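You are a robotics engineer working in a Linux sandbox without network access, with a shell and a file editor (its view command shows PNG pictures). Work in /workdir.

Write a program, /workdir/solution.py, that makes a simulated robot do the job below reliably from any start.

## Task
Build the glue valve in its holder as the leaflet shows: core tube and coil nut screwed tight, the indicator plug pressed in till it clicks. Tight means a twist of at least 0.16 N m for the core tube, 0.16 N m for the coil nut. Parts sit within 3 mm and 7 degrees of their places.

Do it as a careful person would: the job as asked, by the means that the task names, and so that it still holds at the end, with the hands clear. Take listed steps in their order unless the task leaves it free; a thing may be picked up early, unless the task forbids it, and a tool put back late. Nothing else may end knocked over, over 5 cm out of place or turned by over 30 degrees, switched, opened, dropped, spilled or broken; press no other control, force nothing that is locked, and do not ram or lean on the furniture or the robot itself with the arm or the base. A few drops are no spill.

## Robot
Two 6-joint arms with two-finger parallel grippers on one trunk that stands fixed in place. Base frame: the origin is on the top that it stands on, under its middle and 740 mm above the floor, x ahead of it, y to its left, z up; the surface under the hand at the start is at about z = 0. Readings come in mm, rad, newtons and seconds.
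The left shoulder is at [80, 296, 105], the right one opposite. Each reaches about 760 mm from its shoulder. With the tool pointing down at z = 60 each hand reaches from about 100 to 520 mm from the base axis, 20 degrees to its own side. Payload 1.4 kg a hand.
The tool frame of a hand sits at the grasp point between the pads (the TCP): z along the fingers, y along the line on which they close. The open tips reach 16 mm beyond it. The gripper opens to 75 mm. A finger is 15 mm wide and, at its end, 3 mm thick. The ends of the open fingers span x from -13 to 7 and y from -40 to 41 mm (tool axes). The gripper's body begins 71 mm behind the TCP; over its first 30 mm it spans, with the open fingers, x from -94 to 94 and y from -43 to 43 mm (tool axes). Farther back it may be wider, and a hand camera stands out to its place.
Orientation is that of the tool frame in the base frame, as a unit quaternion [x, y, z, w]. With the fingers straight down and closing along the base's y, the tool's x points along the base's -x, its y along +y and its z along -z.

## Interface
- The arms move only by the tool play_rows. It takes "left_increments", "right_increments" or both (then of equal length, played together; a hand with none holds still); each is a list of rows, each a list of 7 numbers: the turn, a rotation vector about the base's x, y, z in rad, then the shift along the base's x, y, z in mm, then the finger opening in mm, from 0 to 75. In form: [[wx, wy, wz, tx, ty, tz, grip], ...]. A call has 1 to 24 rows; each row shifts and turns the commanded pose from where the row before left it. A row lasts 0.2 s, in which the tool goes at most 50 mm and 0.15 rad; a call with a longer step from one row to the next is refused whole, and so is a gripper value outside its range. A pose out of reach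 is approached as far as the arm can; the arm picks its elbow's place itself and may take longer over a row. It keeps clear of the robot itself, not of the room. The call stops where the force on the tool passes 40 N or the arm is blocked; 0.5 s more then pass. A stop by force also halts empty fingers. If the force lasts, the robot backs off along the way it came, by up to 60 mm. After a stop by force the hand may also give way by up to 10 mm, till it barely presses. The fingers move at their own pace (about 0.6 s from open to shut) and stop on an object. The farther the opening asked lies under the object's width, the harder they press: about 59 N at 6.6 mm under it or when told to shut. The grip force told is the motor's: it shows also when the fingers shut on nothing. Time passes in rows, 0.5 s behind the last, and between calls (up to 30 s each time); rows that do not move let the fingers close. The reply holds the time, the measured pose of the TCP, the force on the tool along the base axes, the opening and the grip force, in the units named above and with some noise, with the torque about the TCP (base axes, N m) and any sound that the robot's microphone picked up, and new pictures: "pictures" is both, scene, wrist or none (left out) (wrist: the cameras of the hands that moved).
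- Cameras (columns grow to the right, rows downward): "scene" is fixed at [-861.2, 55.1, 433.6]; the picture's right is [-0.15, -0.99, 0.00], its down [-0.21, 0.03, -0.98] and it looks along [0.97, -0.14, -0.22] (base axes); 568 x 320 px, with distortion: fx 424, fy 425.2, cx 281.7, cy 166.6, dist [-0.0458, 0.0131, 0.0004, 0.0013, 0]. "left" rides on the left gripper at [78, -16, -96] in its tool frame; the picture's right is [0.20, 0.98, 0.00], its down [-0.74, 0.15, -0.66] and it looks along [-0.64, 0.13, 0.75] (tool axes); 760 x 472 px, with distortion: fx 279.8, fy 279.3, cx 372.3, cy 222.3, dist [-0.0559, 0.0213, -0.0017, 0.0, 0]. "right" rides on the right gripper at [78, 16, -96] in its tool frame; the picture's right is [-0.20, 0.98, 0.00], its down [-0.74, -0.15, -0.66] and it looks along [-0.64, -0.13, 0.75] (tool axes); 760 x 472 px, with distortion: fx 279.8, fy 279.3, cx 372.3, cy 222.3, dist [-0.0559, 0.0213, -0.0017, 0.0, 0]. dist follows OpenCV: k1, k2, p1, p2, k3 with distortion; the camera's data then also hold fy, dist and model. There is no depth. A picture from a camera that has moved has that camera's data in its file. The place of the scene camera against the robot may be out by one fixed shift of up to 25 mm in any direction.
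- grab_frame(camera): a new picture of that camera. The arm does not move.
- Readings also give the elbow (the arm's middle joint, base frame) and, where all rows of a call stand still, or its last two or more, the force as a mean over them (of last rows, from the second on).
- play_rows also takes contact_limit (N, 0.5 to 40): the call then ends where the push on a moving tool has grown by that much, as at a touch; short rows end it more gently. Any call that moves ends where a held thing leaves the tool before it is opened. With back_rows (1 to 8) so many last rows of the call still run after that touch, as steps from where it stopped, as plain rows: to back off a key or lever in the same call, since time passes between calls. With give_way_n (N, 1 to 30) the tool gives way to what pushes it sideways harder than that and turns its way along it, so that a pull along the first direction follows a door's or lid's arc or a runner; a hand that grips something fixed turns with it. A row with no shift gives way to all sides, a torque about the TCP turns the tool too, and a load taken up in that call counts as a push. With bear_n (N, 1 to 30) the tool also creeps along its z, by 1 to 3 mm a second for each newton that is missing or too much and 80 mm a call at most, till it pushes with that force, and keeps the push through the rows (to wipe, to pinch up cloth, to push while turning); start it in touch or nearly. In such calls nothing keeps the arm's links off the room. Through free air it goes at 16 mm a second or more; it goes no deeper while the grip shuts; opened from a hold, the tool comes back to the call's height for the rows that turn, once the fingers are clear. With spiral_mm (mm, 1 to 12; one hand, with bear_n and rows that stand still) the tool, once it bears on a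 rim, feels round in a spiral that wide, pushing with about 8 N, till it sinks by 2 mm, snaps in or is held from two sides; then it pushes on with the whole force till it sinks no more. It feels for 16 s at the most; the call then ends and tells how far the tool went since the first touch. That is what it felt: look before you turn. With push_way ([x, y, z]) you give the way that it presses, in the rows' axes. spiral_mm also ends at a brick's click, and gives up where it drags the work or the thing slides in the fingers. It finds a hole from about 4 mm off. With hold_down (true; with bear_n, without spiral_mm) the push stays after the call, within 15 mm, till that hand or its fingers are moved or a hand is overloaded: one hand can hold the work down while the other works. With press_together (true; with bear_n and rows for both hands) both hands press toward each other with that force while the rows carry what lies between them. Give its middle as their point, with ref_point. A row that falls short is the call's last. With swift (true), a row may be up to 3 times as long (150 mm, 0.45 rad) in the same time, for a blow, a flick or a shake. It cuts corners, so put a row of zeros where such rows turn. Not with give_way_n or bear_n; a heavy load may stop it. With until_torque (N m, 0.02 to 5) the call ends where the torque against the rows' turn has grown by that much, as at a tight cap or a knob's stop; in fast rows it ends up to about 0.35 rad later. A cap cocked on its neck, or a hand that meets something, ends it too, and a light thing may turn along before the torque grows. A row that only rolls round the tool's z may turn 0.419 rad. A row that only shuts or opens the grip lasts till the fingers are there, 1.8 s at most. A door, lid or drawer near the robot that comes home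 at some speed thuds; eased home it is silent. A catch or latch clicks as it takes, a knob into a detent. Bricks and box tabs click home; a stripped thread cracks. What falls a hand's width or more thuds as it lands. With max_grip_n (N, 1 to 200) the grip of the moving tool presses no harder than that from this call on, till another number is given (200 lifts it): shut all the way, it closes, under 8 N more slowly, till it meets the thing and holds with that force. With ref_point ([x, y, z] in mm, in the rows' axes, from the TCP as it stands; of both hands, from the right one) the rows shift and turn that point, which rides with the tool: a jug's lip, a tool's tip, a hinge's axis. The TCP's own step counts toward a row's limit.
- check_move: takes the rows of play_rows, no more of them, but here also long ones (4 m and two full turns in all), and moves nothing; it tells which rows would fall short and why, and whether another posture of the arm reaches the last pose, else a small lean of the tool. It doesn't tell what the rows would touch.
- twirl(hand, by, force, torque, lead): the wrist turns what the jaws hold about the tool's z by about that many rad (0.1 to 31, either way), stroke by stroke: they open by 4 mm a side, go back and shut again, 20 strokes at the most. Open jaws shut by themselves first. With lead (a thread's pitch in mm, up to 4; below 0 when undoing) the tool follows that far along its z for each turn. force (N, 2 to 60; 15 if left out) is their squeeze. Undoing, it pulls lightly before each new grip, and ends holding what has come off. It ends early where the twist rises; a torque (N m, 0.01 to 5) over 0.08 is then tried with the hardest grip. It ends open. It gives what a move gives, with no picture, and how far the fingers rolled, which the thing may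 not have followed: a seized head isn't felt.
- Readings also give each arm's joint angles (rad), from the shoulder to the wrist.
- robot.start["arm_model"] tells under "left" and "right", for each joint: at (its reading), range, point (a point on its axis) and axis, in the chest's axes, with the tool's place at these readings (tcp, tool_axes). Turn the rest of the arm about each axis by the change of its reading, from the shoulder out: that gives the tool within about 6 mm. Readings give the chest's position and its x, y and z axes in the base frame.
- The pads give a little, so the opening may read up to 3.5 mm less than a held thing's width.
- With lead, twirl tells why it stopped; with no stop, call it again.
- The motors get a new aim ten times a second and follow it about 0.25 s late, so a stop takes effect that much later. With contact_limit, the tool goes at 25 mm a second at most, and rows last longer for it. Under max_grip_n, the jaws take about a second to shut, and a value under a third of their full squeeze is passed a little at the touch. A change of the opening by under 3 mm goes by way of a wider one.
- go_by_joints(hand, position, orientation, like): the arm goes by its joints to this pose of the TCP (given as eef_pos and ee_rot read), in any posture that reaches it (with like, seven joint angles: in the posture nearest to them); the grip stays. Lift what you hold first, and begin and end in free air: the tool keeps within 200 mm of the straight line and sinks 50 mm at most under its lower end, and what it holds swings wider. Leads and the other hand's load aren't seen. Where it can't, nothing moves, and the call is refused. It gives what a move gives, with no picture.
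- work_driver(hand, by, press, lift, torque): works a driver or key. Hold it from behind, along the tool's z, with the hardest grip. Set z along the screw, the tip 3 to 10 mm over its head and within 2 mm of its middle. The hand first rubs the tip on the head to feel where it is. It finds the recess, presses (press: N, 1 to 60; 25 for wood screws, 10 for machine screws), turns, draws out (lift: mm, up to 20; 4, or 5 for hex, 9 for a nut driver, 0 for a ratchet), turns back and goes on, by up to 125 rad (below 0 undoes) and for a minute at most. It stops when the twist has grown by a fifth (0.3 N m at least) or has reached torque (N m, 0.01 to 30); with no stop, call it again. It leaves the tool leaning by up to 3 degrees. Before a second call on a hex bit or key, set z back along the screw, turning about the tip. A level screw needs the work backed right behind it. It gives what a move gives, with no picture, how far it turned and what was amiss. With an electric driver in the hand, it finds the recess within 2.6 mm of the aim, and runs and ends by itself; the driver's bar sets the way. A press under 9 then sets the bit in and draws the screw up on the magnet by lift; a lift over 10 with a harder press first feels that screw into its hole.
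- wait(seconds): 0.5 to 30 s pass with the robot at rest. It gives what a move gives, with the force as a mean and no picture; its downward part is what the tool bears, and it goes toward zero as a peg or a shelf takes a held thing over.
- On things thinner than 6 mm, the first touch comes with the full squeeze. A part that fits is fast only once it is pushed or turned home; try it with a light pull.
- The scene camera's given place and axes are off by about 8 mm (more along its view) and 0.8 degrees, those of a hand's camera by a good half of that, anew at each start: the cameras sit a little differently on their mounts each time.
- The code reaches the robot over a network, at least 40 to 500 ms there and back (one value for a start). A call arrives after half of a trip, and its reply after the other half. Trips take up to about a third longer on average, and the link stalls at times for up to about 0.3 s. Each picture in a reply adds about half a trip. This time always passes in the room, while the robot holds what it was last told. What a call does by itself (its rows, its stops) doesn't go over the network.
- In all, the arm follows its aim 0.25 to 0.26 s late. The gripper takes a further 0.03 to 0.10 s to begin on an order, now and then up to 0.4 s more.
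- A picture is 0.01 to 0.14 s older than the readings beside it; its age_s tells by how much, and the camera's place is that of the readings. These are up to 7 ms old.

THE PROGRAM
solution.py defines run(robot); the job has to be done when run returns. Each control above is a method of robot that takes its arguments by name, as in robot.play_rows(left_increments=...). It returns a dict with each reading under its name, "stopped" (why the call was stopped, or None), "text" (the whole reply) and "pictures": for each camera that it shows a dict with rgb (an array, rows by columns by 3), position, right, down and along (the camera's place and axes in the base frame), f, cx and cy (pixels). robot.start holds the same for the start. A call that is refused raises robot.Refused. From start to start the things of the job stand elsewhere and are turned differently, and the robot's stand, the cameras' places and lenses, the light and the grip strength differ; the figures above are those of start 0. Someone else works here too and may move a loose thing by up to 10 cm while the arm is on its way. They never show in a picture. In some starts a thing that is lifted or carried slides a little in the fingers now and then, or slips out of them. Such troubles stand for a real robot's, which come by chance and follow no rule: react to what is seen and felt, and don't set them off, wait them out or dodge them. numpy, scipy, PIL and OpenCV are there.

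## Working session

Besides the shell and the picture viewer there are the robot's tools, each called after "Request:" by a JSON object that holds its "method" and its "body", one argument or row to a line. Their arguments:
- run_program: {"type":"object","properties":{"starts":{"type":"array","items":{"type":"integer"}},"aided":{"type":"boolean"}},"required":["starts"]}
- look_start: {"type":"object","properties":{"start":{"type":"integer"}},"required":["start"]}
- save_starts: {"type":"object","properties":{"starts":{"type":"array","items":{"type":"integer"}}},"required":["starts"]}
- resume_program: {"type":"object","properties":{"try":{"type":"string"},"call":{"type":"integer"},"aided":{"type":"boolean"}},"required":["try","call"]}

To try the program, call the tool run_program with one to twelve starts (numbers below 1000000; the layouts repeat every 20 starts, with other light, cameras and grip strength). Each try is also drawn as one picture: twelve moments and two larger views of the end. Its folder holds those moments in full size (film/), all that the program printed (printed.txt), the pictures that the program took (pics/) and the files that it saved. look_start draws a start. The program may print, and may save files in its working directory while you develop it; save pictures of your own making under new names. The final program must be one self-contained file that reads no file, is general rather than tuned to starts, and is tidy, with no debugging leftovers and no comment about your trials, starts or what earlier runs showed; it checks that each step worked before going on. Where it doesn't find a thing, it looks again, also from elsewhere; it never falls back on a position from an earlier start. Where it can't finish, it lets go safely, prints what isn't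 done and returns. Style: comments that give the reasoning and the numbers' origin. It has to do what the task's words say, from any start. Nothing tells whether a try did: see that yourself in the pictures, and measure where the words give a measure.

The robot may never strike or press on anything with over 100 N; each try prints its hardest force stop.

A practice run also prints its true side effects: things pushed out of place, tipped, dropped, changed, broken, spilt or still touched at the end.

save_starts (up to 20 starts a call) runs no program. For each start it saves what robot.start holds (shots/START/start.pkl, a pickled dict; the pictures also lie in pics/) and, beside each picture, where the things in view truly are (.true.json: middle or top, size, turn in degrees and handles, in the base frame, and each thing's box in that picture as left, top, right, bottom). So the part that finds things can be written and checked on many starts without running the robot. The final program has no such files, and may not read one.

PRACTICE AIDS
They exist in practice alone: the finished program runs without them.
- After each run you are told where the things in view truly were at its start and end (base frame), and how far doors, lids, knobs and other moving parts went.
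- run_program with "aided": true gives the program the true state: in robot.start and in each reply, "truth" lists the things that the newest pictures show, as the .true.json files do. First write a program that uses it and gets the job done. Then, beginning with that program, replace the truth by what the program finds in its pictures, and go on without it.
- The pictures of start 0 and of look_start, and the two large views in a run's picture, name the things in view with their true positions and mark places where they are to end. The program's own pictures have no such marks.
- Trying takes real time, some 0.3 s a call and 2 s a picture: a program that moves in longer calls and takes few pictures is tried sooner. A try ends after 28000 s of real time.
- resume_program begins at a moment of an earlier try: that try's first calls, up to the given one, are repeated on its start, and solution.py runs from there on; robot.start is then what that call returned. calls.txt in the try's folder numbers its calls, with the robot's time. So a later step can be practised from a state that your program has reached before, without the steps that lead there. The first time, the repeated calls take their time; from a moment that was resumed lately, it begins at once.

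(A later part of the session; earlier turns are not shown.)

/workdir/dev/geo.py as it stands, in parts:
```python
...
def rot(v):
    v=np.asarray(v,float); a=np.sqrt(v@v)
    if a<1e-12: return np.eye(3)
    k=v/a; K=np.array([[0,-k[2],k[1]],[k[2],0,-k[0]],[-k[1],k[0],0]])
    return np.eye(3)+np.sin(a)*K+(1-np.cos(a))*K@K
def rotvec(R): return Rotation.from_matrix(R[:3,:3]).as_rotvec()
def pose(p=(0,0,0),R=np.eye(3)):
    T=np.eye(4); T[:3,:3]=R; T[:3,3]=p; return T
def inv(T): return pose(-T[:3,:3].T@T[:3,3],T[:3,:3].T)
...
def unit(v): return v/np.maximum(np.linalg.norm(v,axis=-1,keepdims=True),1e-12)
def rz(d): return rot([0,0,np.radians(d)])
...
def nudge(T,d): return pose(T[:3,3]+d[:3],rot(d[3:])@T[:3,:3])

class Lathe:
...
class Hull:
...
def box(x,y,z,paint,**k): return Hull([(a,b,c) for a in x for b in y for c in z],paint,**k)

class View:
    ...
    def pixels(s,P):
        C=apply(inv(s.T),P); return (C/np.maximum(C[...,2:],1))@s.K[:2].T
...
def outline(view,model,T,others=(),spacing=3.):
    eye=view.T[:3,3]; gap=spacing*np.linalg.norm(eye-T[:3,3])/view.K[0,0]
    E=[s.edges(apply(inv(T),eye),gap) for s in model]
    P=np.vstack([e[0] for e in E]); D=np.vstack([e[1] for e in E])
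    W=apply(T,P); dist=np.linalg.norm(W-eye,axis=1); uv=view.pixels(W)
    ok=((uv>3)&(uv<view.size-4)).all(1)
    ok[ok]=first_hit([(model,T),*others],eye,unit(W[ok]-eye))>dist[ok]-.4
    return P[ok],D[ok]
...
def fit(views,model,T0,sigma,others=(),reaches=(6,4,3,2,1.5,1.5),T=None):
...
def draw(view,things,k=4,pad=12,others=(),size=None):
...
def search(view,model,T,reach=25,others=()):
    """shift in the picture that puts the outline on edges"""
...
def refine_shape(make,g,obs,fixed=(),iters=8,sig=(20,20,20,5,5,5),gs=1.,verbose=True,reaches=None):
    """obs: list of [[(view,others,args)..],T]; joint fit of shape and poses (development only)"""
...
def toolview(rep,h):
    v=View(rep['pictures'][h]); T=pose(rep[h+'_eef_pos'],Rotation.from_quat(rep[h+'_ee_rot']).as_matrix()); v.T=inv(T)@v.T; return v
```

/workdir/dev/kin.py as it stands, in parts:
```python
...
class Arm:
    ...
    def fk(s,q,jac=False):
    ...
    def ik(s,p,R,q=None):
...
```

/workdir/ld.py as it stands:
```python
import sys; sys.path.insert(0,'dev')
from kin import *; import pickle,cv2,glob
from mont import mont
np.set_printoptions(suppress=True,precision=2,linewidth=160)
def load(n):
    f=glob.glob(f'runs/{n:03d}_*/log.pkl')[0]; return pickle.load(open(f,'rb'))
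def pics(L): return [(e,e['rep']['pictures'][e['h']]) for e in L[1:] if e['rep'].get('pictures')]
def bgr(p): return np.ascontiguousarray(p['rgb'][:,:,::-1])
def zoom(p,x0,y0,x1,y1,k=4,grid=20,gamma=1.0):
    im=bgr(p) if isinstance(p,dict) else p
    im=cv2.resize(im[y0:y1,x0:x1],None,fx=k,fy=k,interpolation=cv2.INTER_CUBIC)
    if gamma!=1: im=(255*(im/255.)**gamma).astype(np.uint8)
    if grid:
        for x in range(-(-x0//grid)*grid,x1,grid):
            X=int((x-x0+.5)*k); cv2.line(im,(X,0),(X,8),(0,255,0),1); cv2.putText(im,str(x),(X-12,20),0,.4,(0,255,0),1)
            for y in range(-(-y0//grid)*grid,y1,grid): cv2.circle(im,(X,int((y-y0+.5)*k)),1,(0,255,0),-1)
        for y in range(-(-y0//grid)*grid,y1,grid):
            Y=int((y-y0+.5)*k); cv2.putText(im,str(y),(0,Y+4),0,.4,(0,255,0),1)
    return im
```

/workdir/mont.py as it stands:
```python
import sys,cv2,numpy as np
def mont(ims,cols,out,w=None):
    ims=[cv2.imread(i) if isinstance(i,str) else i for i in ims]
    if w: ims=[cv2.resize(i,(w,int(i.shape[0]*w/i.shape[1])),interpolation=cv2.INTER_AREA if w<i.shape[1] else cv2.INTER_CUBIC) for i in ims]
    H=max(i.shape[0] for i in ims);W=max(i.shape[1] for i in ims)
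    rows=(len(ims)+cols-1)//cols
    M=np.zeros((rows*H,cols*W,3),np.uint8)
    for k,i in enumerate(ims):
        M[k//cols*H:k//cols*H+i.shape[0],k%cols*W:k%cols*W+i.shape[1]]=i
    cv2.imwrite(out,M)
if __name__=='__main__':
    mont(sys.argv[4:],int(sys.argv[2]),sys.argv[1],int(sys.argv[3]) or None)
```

View /workdir/v/a.png

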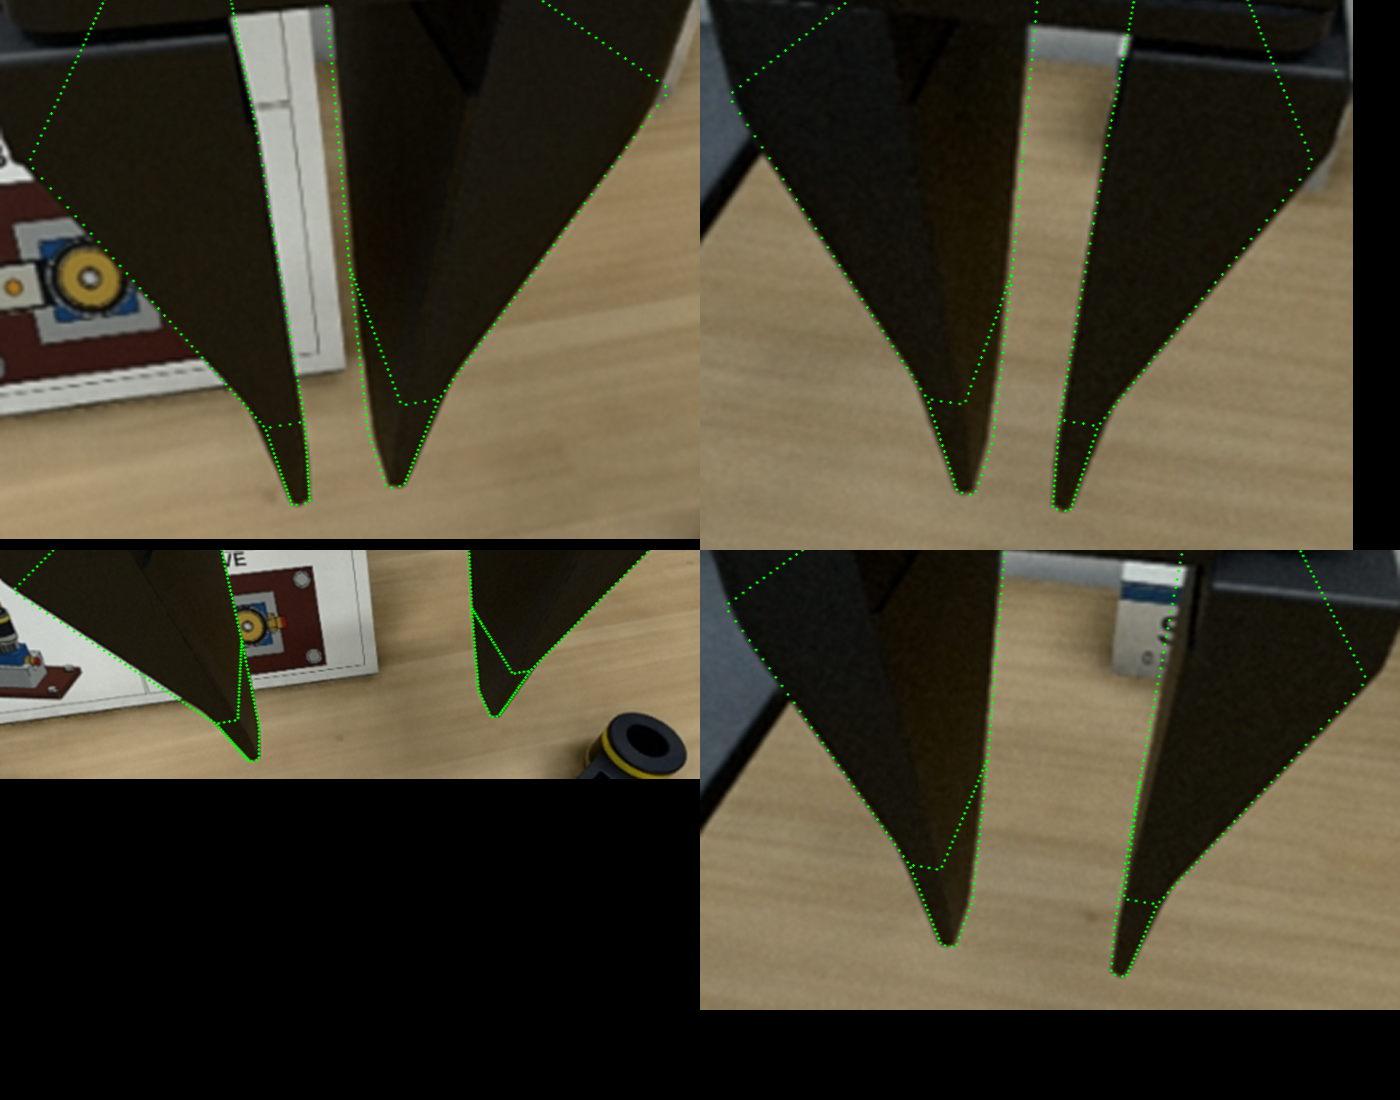

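```bash
cd /workdir && cat >> dev/geo.py <<'E'
def fingers(o):
    M=[]
    for s in(1,-1):
        f=lambda L:[(x,s*(y+o/2),z) for x,y,z in L]
        knee=[(7.4,6.2,-8),(7.4,0,-8),(-21.6,-.3,-8),(-21.6,3,-8)]
        M+=[Hull(f([(7.2,3.2,16.2),(7.2,-.2,16.2),(-2.7,-.5,13.8),(-2.7,2.6,13.8)]+knee),'dark',rim=True),Hull(f(knee+[(7.4,26,-58),(7.4,3.5,-58),(-62,1.4,-58),(-62,10,-58)]),'dark',rim=True)]
    return M
def holder(g=(60,42.5,26.1,6.6,23.8,34.8,18.35,8.66,50.57,33.06,6.9,1.7,5.87)):
    a,b,c,zp,zf,zt,e,f,bx,by,rw,hw,rh=g
    M=[box((-a,a),(-b,b),(0,zp),'plate'),box((-c,c),(-c,c),(zp,zf),'steel'),box((-c,-e),(-c,c),(zf,zt),'steel')]
    for s in(1,-1):
        M+=[box((-e,c),(s*e,s*c),(zf,zt),'steel'),box((e,c),(s*f,s*e),(zf,zt),'steel')]
        for u in(1,-1): M+=[Lathe([(rw,zp),(rw,zp+hw),(0,zp+hw)],'steel',pose((u*bx,s*by,0)),mute=(0,)),Lathe([(4.6,zp+hw),(4.6,zp+hw+4),(0,zp+hw+4)],'steel',pose((u*bx,s*by,0)),mute=(0,1))]
    M+=[Lathe([(rh,zf+.1),(0,zf+.1)],'plate')]
    return M
def toolpose(rep,h): return pose(rep[h+'_eef_pos'],Rotation.from_quat(rep[h+'_ee_rot']).as_matrix())
E
cat > t8.py <<'E'
from ld import *; from geo import *
HE=dict(zip(('right','left'),pickle.load(open('v/he1.pkl','rb'))))
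M=holder(); out=[]
for n in(4,5):
  L=load(n)
  for i,e in enumerate(L[1:],1):
    if not e['rep'].get('pictures') or e['tag']=='fingers': continue
    h=e['h']; rep=e['rep']; v=toolview(rep,h); Tt=toolpose(rep,h); v.T=Tt@inv(HE[h])@v.T
    T0=pose([370,-172,2],rz(-90)); F=[(fingers(rep[h+'_opening']),Tt)]
    if len(outline(v,M,T0,F)[0])<120 or np.linalg.norm(v.T[:3,3]-T0[:3,3])>330: continue
    best=max((search(v,M,nudge(T0,np.r_[0,0,dz,0,0,dy]),36,F) for dz in(-8,0,8) for dy in(-.04,0,.04)),key=lambda x:x[1])
    T,q,H=fit([v],M,best[0],[20,20,20,5,5,5],F,reaches=(8,6,4,3,2,2,1.5,1.5))
    if q>.5: out.append(dict(h=h,q=np.array(rep[h+'_joint angles'])[J],qprev=np.array(L[i-1]['rep'][h+'_joint angles'])[J],Tt=Tt,T=T,H=H,cmd=e['cmd'],v=v,F=F,n=n,i=i))
    print(n,i,h,round(q,2),T[:3,3].round(1),np.degrees(rotvec(T@inv(T0))).round(1)) if i%3==0 else 0
obs=[[[(o['v'],o['F'],())],o['T']] for o in out]
g=refine_shape(holder,(60,42.5,26.1,6.6,23.8,34.8,18.35,8.66,50.57,33.06,6.9,1.7,5.87),obs,fixed=(0,),iters=6)
for o,b in zip(out,obs): o['T']=b[1]; o['cam']=o.pop('v').T; o.pop('F')
pickle.dump(out,open('v/cal1.pkl','wb'))
E
time python3 t8.py
```

```text
4 3 right 0.78 [ 375.5 -174.3    5.7] [-1.1 -0.1 -0. ]
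4 6 right 0.66 [ 374.  -170.7    5. ] [-0.8  1.2 -0.7]
4 9 right 0.58 [ 372.8 -170.3    3.9] [-1.   1.1 -0.8]
4 15 right 0.66 [ 373.3 -173.4    1.2] [-1.1  1.3 -0.9]
4 18 right 0.68 [ 371.9 -173.8    0.4] [-1.1  1.4 -0.8]
5 9 right 0.54 [ 375.2 -175.9    3.7] [-1.6  0.9 -0.9]
5 12 right 0.68 [ 371.3 -178.6    5.9] [-1.8  0.3 -0.6]
5 15 right 0.64 [ 369.1 -174.2    1.5] [-0.6  1.  -0.9]
5 18 right 0.67 [ 371.7 -175.8    3.3] [-1.5  1.  -1. ]
5 21 right 0.58 [ 371.2 -179.9    3.9] [-1.8  0.3 -0.6]
5 24 right 0.71 [ 367.1 -175.5    1.1] [-1.   1.4 -0.9]
5 27 right 0.63 [ 370.5 -172.1    4.5] [-1.   1.5 -0.8]
5 30 right 0.61 [ 373.2 -180.     4.6] [-2.   0.5 -0.4]
5 39 right 0.55 [ 372.5 -176.6   -0.3] [-1.4  1.2 -0.9]
5 42 right 0.63 [ 371.8 -172.6    0.8] [-1.   0.5 -0.8]
5 60 left 0.58 [ 371.1 -167.1    6.2] [-0.5  2.6  1.6]
5 63 left 0.56 [ 374.6 -161.1    4.6] [-0.7  1.8  2.1]
5 66 left 0.63 [ 364.9 -162.5    6.5] [-0.4  2.1  1.8]
5 69 left 0.57 [ 372.2 -162.9    6.5] [-0.3  1.6  1.9]
5 72 left 0.54 [ 375.5 -161.6    0.4] [-0.7  2.3  1.9]
5 75 left 0.56 [ 375.5 -158.5    5.1] [-0.1  1.4  2.1]
5 78 left 0.56 [ 377.7 -161.     3.7] [-0.7  1.1  1.9]
5 84 left 0.49 [ 376.9 -162.4    7.4] [1.1 1.3 3.8]
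g [60.   42.43 26.05  6.47 23.7  34.67 18.31  8.59 50.53 33.    6.91  1.78  5.77] 
sd [0.   0.02 0.01 0.03 0.03 0.03 0.01 0.03 0.02 0.02 0.01 0.03 0.02] 
q [0.71 0.77 0.79 0.73 0.62 0.66 0.71 0.66 0.58 0.62 0.73 0.66 0.65 0.64 0.68 0.68 0.55 0.59 0.63 0.58 0.54 0.73 0.71 0.69 0.63 0.66 0.65 0.64 0.7  0.66 0.72
 0.69 0.59 0.62 0.64 0.71 0.72 0.72 0.63 0.73 0.74 0.61 0.73 0.64 0.65 0.6  0.6  0.56 0.67 0.59 0.64 0.53 0.65 0.7  0.75 0.6  0.62 0.58 0.6  0.6  0.56 0.59
 0.59 0.63 0.68 0.64 0.58 0.64 0.68 0.54 0.59 0.55 0.57 0.56 0.64]
real	0m50.534s
user	0m50.927s
sys	0m4.386s
```

```bash
cd /workdir && cat > t9.py <<'E'
from ld import *; from geo import *
from scipy.optimize import least_squares
O=pickle.load(open('v/cal1.pkl','rb')); st=load(5)[0]['rep']
A={h:Arm(st['arm_model'][h],np.array(st['chest position'])) for h in('left','right')}
MASS=[0,1.3,1.0,.45,.4,.75]
def grav(a,q):
    p,R,Jm,P,Ax=a.fk(q,True)
    com=[P[0],(P[1]+P[2])/2,(P[2]+P[3])/2,(P[3]+P[4])/2,(P[4]+P[5])/2,p+R@[-30,0,-85]]
    return np.array([sum(np.cross(com[k]-P[i],[0,0,-9.81e-3*MASS[k]])@Ax[i] for k in range(i,6)) for i in range(6)])
for o in O:
    a=A[o['h']]; o['tau']=grav(a,o['q']); o['J']=a.fk(o['q'],True)[2]; o['lag']=a.ik(*o['cmd'],o['q'])-o['q']
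    o['W']=np.linalg.cholesky(np.linalg.inv(np.linalg.inv(o['H'])*1.5+np.diag([.1,.1,.1,.001,.001,.001])**2)).T
def run(feat,name,mount=True,show=False):
    nf=feat(O[0]).shape[1]; n=nf+6
    def res(x,raw=False):
        H=pose([x[0],x[1],0],rz(x[2])); r=[]
        for o in O:
            y=x[3:3+n] if o['h']=='right' else x[3+n:]
            d=o['J']@(feat(o)@y[:nf]); Tt=nudge(o['Tt'],d)@pose(y[nf:nf+3],rot(y[nf+3:]/57.3))
            Tp=o['Tt']@inv(Tt)@H
            e=np.r_[Tp[:3,3]-o['T'][:3,3],rotvec(Tp@inv(o['T']))]
            r.append(e*[1,1,1,57.3,57.3,57.3] if raw else o['W']@e)
        if raw: return np.array(r)
        s=np.tile(np.r_[np.ones(nf)/3,np.ones(6)/(1 if mount else .01)*[1,1,1,2,2,2]],2)
        return np.r_[np.concatenate(r),x[3:]*s]
    s=least_squares(res,np.r_[372,-170,-90,np.zeros(2*n)],loss='soft_l1',f_scale=2); r=res(s.x,True)
    print(name,'cost',round(s.cost),'H',s.x[:3],'mad',1.48*np.median(np.abs(r),0)); print('  R',s.x[3:3+n]); print('  L',s.x[3+n:])
    return r
D=np.pi/180
if __name__=='__main__':
    run(lambda o:np.eye(6)*D,'offsets')
    run(lambda o:np.c_[np.eye(6),np.diag(o['tau'])[:,1:]]*D,'+grav')
    run(lambda o:np.c_[np.eye(6),np.diag(o['tau'])[:,1:],np.diag(np.sign(o['lag']))]*D,'+dir')
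    r=run(lambda o:np.c_[np.eye(6),np.diag(o['tau'])[:,1:],np.diag(np.tanh(o['tau']/.05))[:,3:]]*D,'+backlash')
    for o,e in list(zip(O,r))[:30]: print(o['q'],o['tau'],np.degrees(o['lag']).round(1),e.round(1))
E
time python3 t9.py
```

```text
offsets cost 2893 H [ 375.81 -165.88  -89.68] mad [2.7  1.26 1.95 0.24 0.46 0.25]
  R [ 0.26  0.04  0.38 -1.16 -1.12 -0.18 -1.14 -0.48  1.36 -0.21 -0.63 -0.43]
  L [ 0.18  1.63 -1.1   0.16  0.28 -1.94 -1.91  0.26 -3.01  0.38 -0.64 -0.08]
+grav cost 2085 H [ 369.77 -169.91  -89.92] mad [1.55 0.88 1.84 0.37 0.98 0.27]
  R [-0.04 -3.51  1.   -1.04 -1.23 -0.96  0.27  0.15  0.77  1.93  7.31 -1.85  0.28  4.32 -0.18 -0.57  0.31]
  L [ 0.7  -0.2  -2.89 -0.24 -0.18 -1.66  0.1   0.45  0.15  1.   -2.86 -2.01 -1.17  0.62 -0.13 -0.59  0.13]
+dir cost 1728 H [ 370.53 -174.12  -90.57] mad [1.42 0.68 1.44 0.36 0.95 0.17]
  R [-0.76 -3.69  1.6  -0.98 -1.21 -1.1   0.28  0.05  0.87  2.07  7.55 -0.07 -0.07 -0.05 -0.06 -0.06 -0.05 -1.95  0.35  4.7  -0.19 -0.56  0.41]
  L [ 0.86  1.72 -4.53 -0.22 -0.12 -1.88  0.01  0.52  0.2  -0.33 -0.07 -0.2  -0.07 -0.03 -0.03 -0.29 -0.08 -1.89 -0.54 -0.3   0.07 -0.85  0.35]
+backlash cost 1950 H [ 370.16 -169.75  -89.94] mad [1.6  0.81 1.88 0.4  0.76 0.26]
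  R [-0.06 -3.32  0.72 -1.25 -1.24 -0.86  0.26  0.19  0.6   2.06  1.48  0.23 -0.06  0.34 -1.89  0.3   3.99 -0.17 -0.56  0.21]
  L [ 0.71 -0.1  -2.07 -0.22  0.02 -1.73  0.1   0.31  0.32 -2.25 -0.53 -0.18  0.52 -0.   -1.94 -1.12 -0.03 -0.04 -0.79  0.1 ]
[0.47 0.48 1.18 1.47 1.56 0.03] [ 0.    9.09  5.22  0.09  0.01 -0.  ] [-0.3  1.  -0.8  0.6  0.7  0.3] [ 0.3  0.2 -1.3  0.4 -0.7  0. ]
[0.45 0.63 1.15 1.35 1.56 0.02] [ 0.   10.26  5.27  0.08  0.01 -0.  ] [-0.4  0.7  1.2 -1.2  0.6 -0.6] [-1.8  0.3  1.3  0.3 -1.1  0.1]
[ 0.56  0.54  1.25  1.38  1.56 -0.65] [ 0.    9.55  5.23  0.03 -0.05 -0.  ] [ 0.2 -1.7  1.2 -1.2  0.6 -0.6] [-2.1 -1.6  1.6 -0.5 -0.4 -0.4]
[ 0.61  0.35  1.52  1.3   1.56 -1.38] [ 0.    8.15  5.29  0.11 -0.09 -0.  ] [ 0.1 -1.3  0.9 -0.9  0.5 -0.8] [-0.4 -0.2 -1.1 -0.2 -0.4 -0.2]
[0.34 0.54 1.21 1.38 1.56 0.68] [ 0.    9.61  5.29  0.11  0.07 -0.  ] [-0.3  0.9 -0.6  0.4  0.4  0.8] [-1.6  1.2  2.1  0.7 -0.7  0.2]
[0.27 0.41 1.43 1.32 1.56 1.38] [0.   8.68 5.3  0.11 0.11 0.  ] [-0.4 -1.6  1.  -0.8  0.4  1. ] [-1.3 -0.1 -1.   0.  -0.8  0.2]
[0.46 0.09 1.81 0.9  1.57 0.04] [ 0.    6.55  5.77  0.6   0.   -0.  ] [ 0.4 -1.1  0.9 -0.8  0.7 -0.5] [ 0.9 -0.3 -0.5 -0.  -0.5 -0.3]
[0.45 0.   2.   0.55 1.57 0.02] [ 0.    6.09  6.07  0.98  0.   -0.  ] [-0.2 -1.1  1.  -1.3  0.6 -0.4] [-0.4  1.   0.2 -0.  -0.7  0.1]
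[0.51 0.18 1.71 0.98 1.91 0.9 ] [ 0.    7.25  5.71  0.54 -0.14 -0.  ] [ 0.5  1.  -1.   0.5  1.   0.9] [ 0.3 -0.6 -0.2 -0.1 -0.9 -0.1]
[ 0.38  0.17  1.73  0.98  1.24 -0.88] [ 0.    7.14  5.69  0.51  0.14 -0.  ] [-0.4 -1.   0.9 -0.6 -0.9 -0.5] [ 0.   0.  -0.2 -0.1 -0.5  0.1]
[ 0.52 -0.15  1.75  1.18  1.59  0.07] [ 0.    4.48  5.74  0.65 -0.   -0.  ] [ 0.2 -0.4  0.4  1.   0.8  0.6] [ 1.9  0.3 -3.2 -0.2  0.  -0.1]
[0.38 0.12 1.9  0.78 1.58 0.01] [ 0.    6.72  5.7   0.62 -0.    0.  ] [ 0.3 -0.5  1.1 -1.1 -0.4 -0.6] [ 0.9 -1.4  0.3 -0.1 -0.7 -0.3]
[0.16 0.16 1.85 1.03 1.71 0.97] [ 0.    6.71  5.38  0.28 -0.   -0.  ] [-0.2  0.7  0.8 -0.9  0.7  0.9] [-0.2  1.7 -0.   0.1 -0.3  0.2]
[0.5  0.46 1.55 1.39 1.58 0.02] [ 0.    8.46  4.75 -0.35 -0.    0.  ] [ 0.4  1.1  0.3 -0.6 -0.5 -0.4] [ 1.  -1.7  0.3 -0.1 -0.3 -0.2]
[ 0.5  -0.05  2.09  0.75  1.57  0.01] [ 0.    5.25  5.69  0.63 -0.   -0.  ] [ 0.   0.4  0.8 -1.  -0.1 -0.4] [ 1.9 -0.4  0.5 -0.2 -0.3 -0.2]
[0.24 0.   2.02 1.   1.7  0.94] [ 0.    5.4   5.37  0.3  -0.01 -0.  ] [-0.4  0.5  0.8 -0.5  0.6  0.6] [ 0.7  1.5 -0.4  0.  -0.2  0.1]
[ 0.94  0.57  1.17  1.03  1.56 -0.01] [ 0.   10.41  5.84  0.65  0.   -0.  ] [ 0.   1.2  0.1 -0.3  0.5  0.6] [ 2.1 -1.3 -0.9  0.3 -0.9  0.4]
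[ 1.08  0.7   0.95  1.37  1.44 -0.88] [ 0.   10.83  5.43  0.31  0.01  0.  ] [ 0.4  0.8  1.  -0.7 -0.5 -0.5] [ 5.1 -1.2 -2.3  0.5 -1.3  0.8]
[0.94 0.19 1.61 1.2  1.76 0.4 ] [ 0.    7.09  5.48  0.29 -0.08  0.01] [-0.1 -1.3  1.2 -1.   0.7  0.6] [ 1.1 -0.2 -0.9 -0.4 -0.3 -0. ]
[0.37 0.04 1.87 1.05 1.72 1.27] [ 0.    5.98  5.61  0.44 -0.   -0.01] [-0.4 -1.1  0.9 -0.8 -0.8  0.9] [ 0.6 -0.  -1.4 -0.3 -0.6  0.1]
[ 0.44  0.08  1.84  0.8   1.84 -0.66] [ 0.    6.55  5.9   0.74 -0.22  0.05] [ 0.4  0.8 -1.2 -0.9  1.  -0.6] [ 0.   0.5 -0.6 -0.2 -1.1 -0.2]
[ 0.25 -0.82  2.37  1.05  1.55  1.51] [ 0.   -0.16  6.01  1.    0.1  -0.05] [-0.1 -0.3  1.1  0.7 -0.4  0.9] [ 0.6 -0.2 -1.9 -0.1  0.8  0. ]
[ 0.11 -0.87  2.41  1.09  1.43  1.19] [ 0.   -0.5   5.92  0.92  0.16 -0.05] [ 0.4 -0.1  0.8  0.7 -0.2 -0.1] [ 0.9 -0.4 -0.6  0.1  0.8 -0.1]
[ 0.75 -0.16  1.88  1.22  1.61 -0.19] [ 0.    4.24  5.57  0.39 -0.05  0.01] [ 0.4  0.5 -1.1  0.8  0.7 -0.7] [ 1.9  0.4 -2.7 -0.4  0.1 -0.2]
[ 0.11 -0.35  2.13  0.81  1.51 -0.3 ] [0.   3.21 6.12 0.93 0.01 0.01] [ 0.  -0.8  1.1 -1.2 -0.7 -0.3] [ 0.6  1.1 -1.2 -0.2  0.1 -0. ]
[ 0.85 -0.4   2.13  1.38  1.8  -1.23] [ 0.    2.11  5.36  0.18 -0.24  0.01] [ 0.3 -0.5 -1.   0.8  0.8 -0.5] [ 1.6  1.1 -2.1 -1.3  0.1 -0.2]
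[ 0.5  -0.52  2.19  1.17  1.67  1.32] [ 0.    1.63  5.77  0.63  0.03 -0.03] [-0.5 -0.7  1.  -0.9 -0.7  0.8] [ 1.8 -0.2 -2.8 -0.7  0.5 -0.1]
[ 0.57 -0.33  2.17  0.72  1.58  0.67] [ 0.    3.47  6.16  0.97  0.05 -0.03] [ 0.1  0.3 -1.  -1.3 -1.  -0.9] [ 1.7 -2.3 -1.3 -0.4 -0.  -0.5]
[ 0.36  0.19  1.61  1.3   1.35 -1.67] [0.   7.03 5.43 0.23 0.05 0.01] [-0.4  0.9 -1.2  0.6 -0.7 -0.6] [-0.   0.7 -1.5 -0.1 -0.5  0.1]
[ 0.41 -0.03  1.82  1.01  1.68  0.  ] [ 0.    5.54  5.81  0.62 -0.07  0.01] [ 0.2 -1.   1.  -1.2  0.8  0.7] [ 0.9  0.1 -1.6 -0.  -0.3  0.1]
real	0m18.340s
user	0m24.716s
sys	0m0.083s
```

```bash
cd /workdir && cat > t10.py <<'E'
from t9 import *
def run(feat,name,geo=0.,scale=True,hs=('right','left'),ms=1.):
    nf=feat(O[0]).shape[1]; n=nf+6+15; OO=[o for o in O if o['h'] in hs]
    for o in OO:
        o['f']=feat(o); p,R,Jm,P,Ax=A[o['h']].fk(o['q'],True)
        o['G']=np.c_[np.eye(6),np.r_[np.array([unit(P[2]-P[1]),unit(P[3]-P[2]),unit(P[4]-P[3]),Ax[1],Ax[4],unit(np.cross(Ax[1],[0,0,1]))]).T,np.zeros((3,6))],np.array([np.r_[np.cross(u,p-c),u] for u,c in[(unit(P[2]-P[1]),P[1]),(unit(P[3]-P[2]),P[2]),(unit(np.cross(Ax[1],Ax[4])),P[4])]]).T*D]
        c=np.r_[60,300 if o['h']=='left' else -300,60]
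        for k in range(3): o['G'][:,3+k]=np.r_[np.cross(np.eye(3)[k],p-c),np.eye(3)[k]]*D
    def res(x,raw=False):
        H=pose([x[0],x[1],0],rz(x[2])); r=[]
        for o in OO:
            y=x[4:4+n] if o['h']=='right' else x[4+n:]
            d=o['J']@(o['f']@y[:nf])+o['G']@y[nf+6:]; Tt=nudge(o['Tt'],d)@pose(y[nf:nf+3],rot(y[nf+3:nf+6]/57.3))
            Tp=o['Tt']@inv(Tt)@H; c=o['cam'][:3,3]
            e=np.r_[c+(Tp[:3,3]-c)/(1+x[3]/100)-o['T'][:3,3],rotvec(Tp@inv(o['T']))]
            r.append(e*[1,1,1,57.3,57.3,57.3] if raw else o['W']@e)
        if raw: return np.array(r)
        s=np.tile(np.r_[np.ones(nf)/3,np.array([1,1,1,2,2,2])/ms,np.ones(15)/(geo+1e-3)],2)
        return np.r_[np.concatenate(r),x[4:]*s,x[3]/(3 if scale else .001)]
    s=least_squares(res,np.r_[372,-170,-90,0,np.zeros(2*n)],loss='soft_l1',f_scale=2,max_nfev=25); r=res(s.x,True)
    print(name,'cost',round(s.cost),'H',s.x[:4],'mad',1.48*np.median(np.abs(r),0))
    for y in(s.x[4:4+n],s.x[4+n:]): print('   ',y[:nf],'|',y[nf:nf+6],'|',y[nf+6:] if geo else '')
    return r
if __name__=='__main__':
    f0=lambda o:np.eye(6)*D
    f1=lambda o:np.c_[np.eye(6),np.diag(o['tau'])[:,1:5]]*D
    f2=lambda o:np.c_[np.eye(6),np.diag(o['tau'])[:,1:5],np.diag(np.sign(o['lag']))]*D
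    run(f0,'off+scale'); run(f1,'grav+scale'); run(f2,'dir+scale'); run(f0,'off geo',2); r=run(f2,'all',2)
E
time python3 t10.py
```

```text
off+scale cost 3967 H [ 372.11 -169.92  -89.87    0.62] mad [2.2  2.09 2.75 0.51 1.33 0.3 ]
    [ 0.24  0.13  0.14 -0.27 -0.57 -0.14] | [-0.11  0.    0.06 -0.48 -0.59 -0.15] | 
    [ 0.59  0.19 -0.06 -0.22  0.01 -0.52] | [-0.06 -0.03  0.02 -0.03 -0.1   0.55] | 
grav+scale cost 3954 H [ 372.1  -169.95  -89.89    0.39] mad [2.36 2.33 2.22 0.66 1.65 0.42]
    [ 0.25 -0.21 -0.01 -0.13 -0.59 -0.14  0.08  0.01 -0.01  0.06] | [-0.16 -0.01 -0.01 -0.35 -0.53 -0.13] | 
    [ 0.5   0.07 -0.02 -0.09 -0.08 -0.41  0.06 -0.08 -0.06  0.04] | [-0.06 -0.03  0.01 -0.03 -0.09  0.43] | 
dir+scale cost 3520 H [ 372.09 -169.94  -89.86    0.45] mad [2.01 2.09 1.93 0.67 1.68 0.29]
    [ 0.21 -0.2  -0.   -0.16 -0.62 -0.17  0.08  0.01 -0.01  0.05 -0.05 -0.09 -0.04 -0.12 -0.09 -0.05] | [-0.18 -0.01  0.01 -0.4  -0.56 -0.17] | 
    [ 0.53  0.09 -0.02 -0.11 -0.08 -0.44  0.07 -0.08 -0.05  0.06 -0.11 -0.03 -0.    0.01 -0.09 -0.1 ] | [-0.06 -0.04  0.01 -0.02 -0.11  0.47] | 
off geo cost 886 H [ 376.24 -167.35  -89.92    3.69] mad [0.66 0.41 0.33 0.19 0.16 0.15]
    [-0.15 -0.08  0.3  -1.25 -1.08 -0.18] | [ 0.28  0.11 -1.16 -0.23 -0.49 -0.45] | [-0.79 -0.03 -0.67 -0.28 -0.16 -0.07  1.2   1.16 -1.76  0.44 -0.42 -2.62  0.06  0.21  0.16]
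    [ 0.32  0.02  0.97 -2.02 -0.55 -1.89] | [-0.27 -0.05 -5.91  0.29 -0.03  0.07] | [ 0.79  0.03  1.65  1.11 -0.88 -0.14  1.55 -0.62  2.08  1.07 -0.88 -5.54  0.4   0.2  -0.34]
all cost 515 H [ 376.12 -171.74  -90.54    3.14] mad [0.33 0.36 0.31 0.12 0.17 0.12]
    [-0.41 -0.33 -0.74 -1.07 -0.95 -0.61  0.04  0.18  0.23  0.63 -0.09 -0.03 -0.01 -0.04 -0.06 -0.08] | [-0.24  0.36 -0.35 -0.22 -0.46 -0.09] | [-1.18  0.2  -0.14 -0.17 -0.47 -0.19  0.6   1.55  0.79 -1.11 -0.49 -4.7  -0.06  0.29 -0.05]
    [ 0.2  -0.34 -0.35 -1.42 -0.13 -2.08  0.05  0.17  0.36  1.04 -0.13 -0.03  0.   -0.03 -0.1  -0.06] | [-0.22 -0.05 -0.9   0.3  -0.11  0.12] | [ 1.18 -0.19 -0.89  0.52 -1.25 -0.08  0.58  0.24  0.93  1.82  1.43 -1.78 -0.3  -0.04 -0.18]
real	0m39.830s
user	0m48.799s
sys	0m0.072s
```

```bash
cd /workdir && cat > t10.py <<'E'
from t9 import *
def shiftmat(d):
    "twist at a point -> twist at point+d"
    M=np.eye(6); M[:3,3:]=[[0,d[2],-d[1]],[-d[2],0,d[0]],[d[1],-d[0],0]]; return M
def run(feat,name,geo=0.,ms=1.,OO=O,show=True):
    nf=feat(O[0]).shape[1]; n=nf+6+15; H0=pose([375,-170,0],rz(-90)); Am=[];Y=[];Ws=[]
    for o in OO:
        p,R,Jm,P,Ax=A[o['h']].fk(o['q'],True)
        G=np.c_[np.eye(6),np.r_[np.array([unit(P[2]-P[1]),unit(P[3]-P[2]),unit(P[4]-P[3]),Ax[1],Ax[4],unit(np.cross(Ax[1],[0,0,1]))]).T,np.zeros((3,6))],np.array([np.r_[np.cross(u,p-c),u] for u,c in[(unit(P[2]-P[1]),P[1]),(unit(P[3]-P[2]),P[2]),(unit(np.cross(Ax[1],Ax[4])),P[4])]]).T*D]
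        c=np.r_[60,300 if o['h']=='left' else -300,60]
        for k in range(3): G[:,3+k]=np.r_[np.cross(np.eye(3)[k],p-c),np.eye(3)[k]]*D
        Mt=np.zeros((6,6)); Mt[:3,:3]=R; Mt[3:,3:]=R*D
        B=-shiftmat(o['T'][:3,3]-p)@np.c_[Jm@feat(o),Mt,G]
        a=np.zeros((6,4+2*n)); a[0,0]=a[1,1]=1; a[5,2]=D; a[:3,3]=-(o['T'][:3,3]-o['cam'][:3,3])/100
        k=4 if o['h']=='right' else 4+n; a[:,k:k+n]=B
        Am.append(a); Y.append(np.r_[o['T'][:3,3]-H0[:3,3],rotvec(o['T']@inv(H0))]); Ws.append(o['W'])
    Am,Y,Ws=map(np.array,(Am,Y,Ws)); w=np.ones(len(Y))
    s=np.r_[1e-3,1e-3,1e-3,.2,np.tile(np.r_[np.ones(nf)/2,np.array([1,1,1,2,2,2])/ms,np.ones(15)/(geo+1e-3)],2)]
    for _ in range(10):
        a=(Ws@Am*w[:,None,None]).reshape(-1,Am.shape[2]); y=((Ws@Y[...,None])[...,0]*w[:,None]).ravel()
        C=np.linalg.inv(a.T@a+np.diag(s*s)); x=C@a.T@y; r=Y-Am@x; chi=((Ws@r[...,None])**2).sum((1,2)); w=1/np.sqrt(1+chi/30)
    r=r*[1,1,1,57.3,57.3,57.3]
    print(name,'chi',np.median(chi).round(1),'H',x[:4],'mad',1.48*np.median(np.abs(r),0))
    if show:
      for y in(x[4:4+n],x[4+n:]): print('   ',y[:nf],'|',y[nf:nf+6],'|',y[nf+6:] if geo else '')
    return r
if __name__=='__main__':
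    f0=lambda o:np.eye(6)*D
    f1=lambda o:np.c_[np.eye(6),np.diag(o['tau'])[:,1:5]]*D
    f2=lambda o:np.c_[np.eye(6),np.diag(o['tau'])[:,1:5],np.diag(np.sign(o['lag']))]*D
    f3=lambda o:np.c_[np.eye(6),np.diag(o['tau'])[:,1:5],np.diag(np.sign(o['lag'])),np.diag(np.tanh(o['tau']/.1))[:,3:5]]*D
    f4=lambda o:np.c_[np.eye(6),np.diag(o['tau'])[:,1:5],np.diag(np.sign(o['lag'])),np.diag(o['q']-[.5,.2,1.6,1.1,1.57,0])]*D
    run(f0,'off+scale'); run(f1,'grav+scale'); run(f2,'dir+scale');run(f3,'backl'); run(f4,'gain'); run(f0,'off geo',2); r=run(f2,'all',2)
E
time python3 t10.py
```

```text
off+scale chi 42.0 H [1.9  2.47 0.12 3.25] mad [0.69 0.77 0.72 0.43 0.29 0.24]
    [-0.04 -0.3   0.36 -0.94 -1.17 -0.58] | [ 0.17  0.37 -1.99 -0.26 -0.62 -0.11] | 
    [ 0.12  0.24  0.44 -0.93  0.32 -1.93] | [ 0.5   0.23 -3.34  0.44 -0.37  0.08] | 
grav+scale chi 28.3 H [-0.28  3.53  0.32  2.89] mad [0.64 0.64 0.48 0.38 0.35 0.23]
    [ 0.2  -1.29  1.2  -1.24 -1.25 -0.56  0.08 -0.05  0.39  0.05] | [-0.48  0.45 -1.13 -0.17 -0.55 -0.12] | 
    [ 0.1  -1.45  1.24 -1.23 -0.05 -1.83  0.09  0.02  0.15  0.89] | [ 0.26 -0.34 -1.4   0.08 -0.46  0.18] | 
dir+scale chi 22.0 H [0.16 2.01 0.08 2.84] mad [0.51 0.38 0.39 0.32 0.41 0.14]
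    [-0.03 -1.29  1.3  -1.22 -1.19 -0.53  0.08 -0.08  0.45  0.35 -0.09 -0.05 -0.03 -0.04 -0.06 -0.09] | [-0.4   0.38 -0.99 -0.17 -0.56 -0.11] | 
    [ 0.12 -0.95  1.44 -1.38 -0.09 -1.94  0.07 -0.1   0.54  1.31 -0.12 -0.06 -0.01 -0.05 -0.08 -0.1 ] | [ 0.13 -0.61 -0.56  0.09 -0.45  0.24] | 
backl chi 18.3 H [0.5  2.12 0.07 2.88] mad [0.52 0.41 0.4  0.32 0.35 0.13]
    [-0.05 -1.17  1.02 -1.34 -1.21 -0.53  0.08 -0.04  0.33  0.15 -0.1  -0.04 -0.02 -0.04 -0.07 -0.08  0.2   0.04] | [-0.39  0.42 -1.05 -0.15 -0.55 -0.11] | 
    [ 0.07 -0.91  1.85 -1.26 -0.08 -1.99  0.07 -0.16  0.59 -0.56 -0.11 -0.06 -0.02 -0.05 -0.09 -0.08 -0.24  0.31] | [ 0.15 -0.67 -1.02  0.1  -0.52  0.25] | 
gain chi 18.2 H [1.21 3.03 0.17 2.62] mad [0.47 0.46 0.41 0.31 0.32 0.12]
    [ 0.01  0.8  -0.5  -1.27 -1.22 -0.54 -0.17  0.21  0.17  0.47 -0.08 -0.04 -0.02 -0.03 -0.06 -0.07 -0.4   1.68 -0.11 -0.06  0.11 -0.05] | [-0.61  0.34 -1.25 -0.14 -0.55 -0.1 ] | 
    [-0.   -0.71  1.55 -1.97  0.02 -1.93  0.03 -0.05  0.99  1.05 -0.13 -0.07 -0.01 -0.06 -0.08 -0.06  0.04  0.33  0.09  0.6   0.04 -0.18] | [-0.22 -0.59 -0.95  0.16 -0.42  0.23] | 
off geo chi 15.8 H [0.16 3.   0.06 3.15] mad [0.64 0.41 0.41 0.2  0.15 0.17]
    [-0.16 -0.13  0.4  -1.34 -1.09 -0.54] | [-0.38  0.44 -1.61 -0.22 -0.48 -0.12] | [-0.36  1.24 -1.02 -0.3  -0.11 -0.16  0.09 -0.32 -2.04  0.53 -1.07 -2.88  0.11  0.21  0.15]
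    [ 0.15  0.89  1.05 -2.13 -0.48 -1.94] | [-0.7  -0.16 -4.89  0.3   0.03  0.15] | [ 0.36 -1.24  1.65  0.3  -1.21 -0.15 -0.28 -2.14  0.2   0.03  0.51 -3.71  0.33  0.3  -0.31]
all chi 9.0 H [-0.01 -0.67 -0.48  2.64] mad [0.38 0.4  0.3  0.12 0.18 0.13]
    [-0.26 -0.35 -0.27 -1.22 -0.91 -0.61  0.04  0.12  0.26  0.6  -0.09 -0.04 -0.01 -0.04 -0.07 -0.08] | [-0.83  0.29 -0.71 -0.23 -0.45 -0.09] | [-0.39  1.41 -0.34 -0.19 -0.44 -0.26 -0.54  0.14  0.01 -0.94 -0.55 -4.38 -0.07  0.33 -0.04]
    [ 0.08 -0.16 -0.32 -1.56 -0.05 -2.08  0.04  0.15  0.44  0.99 -0.13 -0.03 -0.   -0.04 -0.1  -0.1 ] | [-0.85 -0.23 -1.02  0.3  -0.07  0.18] | [ 0.39 -1.41 -0.73  0.54 -1.19 -0.07 -0.22 -0.65  0.94  1.89  1.34 -2.58 -0.35 -0.09 -0.16]
real	0m0.735s
user	0m1.186s
sys	0m0.056s
```

```bash
cd /workdir
cat > t11.py <<'E'
from ld import *; from geo import *
HE=dict(zip(('right','left'),pickle.load(open('v/he1.pkl','rb'))))
L=load(5); TR={t['name']:t for t in L[0]['rep']['truth']}; ims=[]
for i,e in enumerate(L[1:],1):
    if e['tag'] in TR:
        h=e['h']; rep=e['rep']; v=toolview(rep,h); Tt=toolpose(rep,h); v.T=Tt@inv(HE[h])@v.T
        c=np.array(TR[e['tag']]['centre']); u=v.pixels(c).astype(int); r=int(280/np.linalg.norm(v.T[:3,3]-c)*(max(TR[e['tag']]['size'])/2+10))
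        im=cv2.getRectSubPix(v.rgb[:,:,::-1].copy(),(2*r,2*r),(float(u[0]),float(u[1])))
        im=cv2.rotate(cv2.resize(im,(300,300),interpolation=cv2.INTER_CUBIC),cv2.ROTATE_180); im=(255*(im/255.)**.75).astype(np.uint8); cv2.putText(im,str(i),(5,20),0,.6,(0,255,0)); ims.append(im)
mont(ims,6,'v/a.png')
E
python3 t11.py
```

```text
(no output)
```

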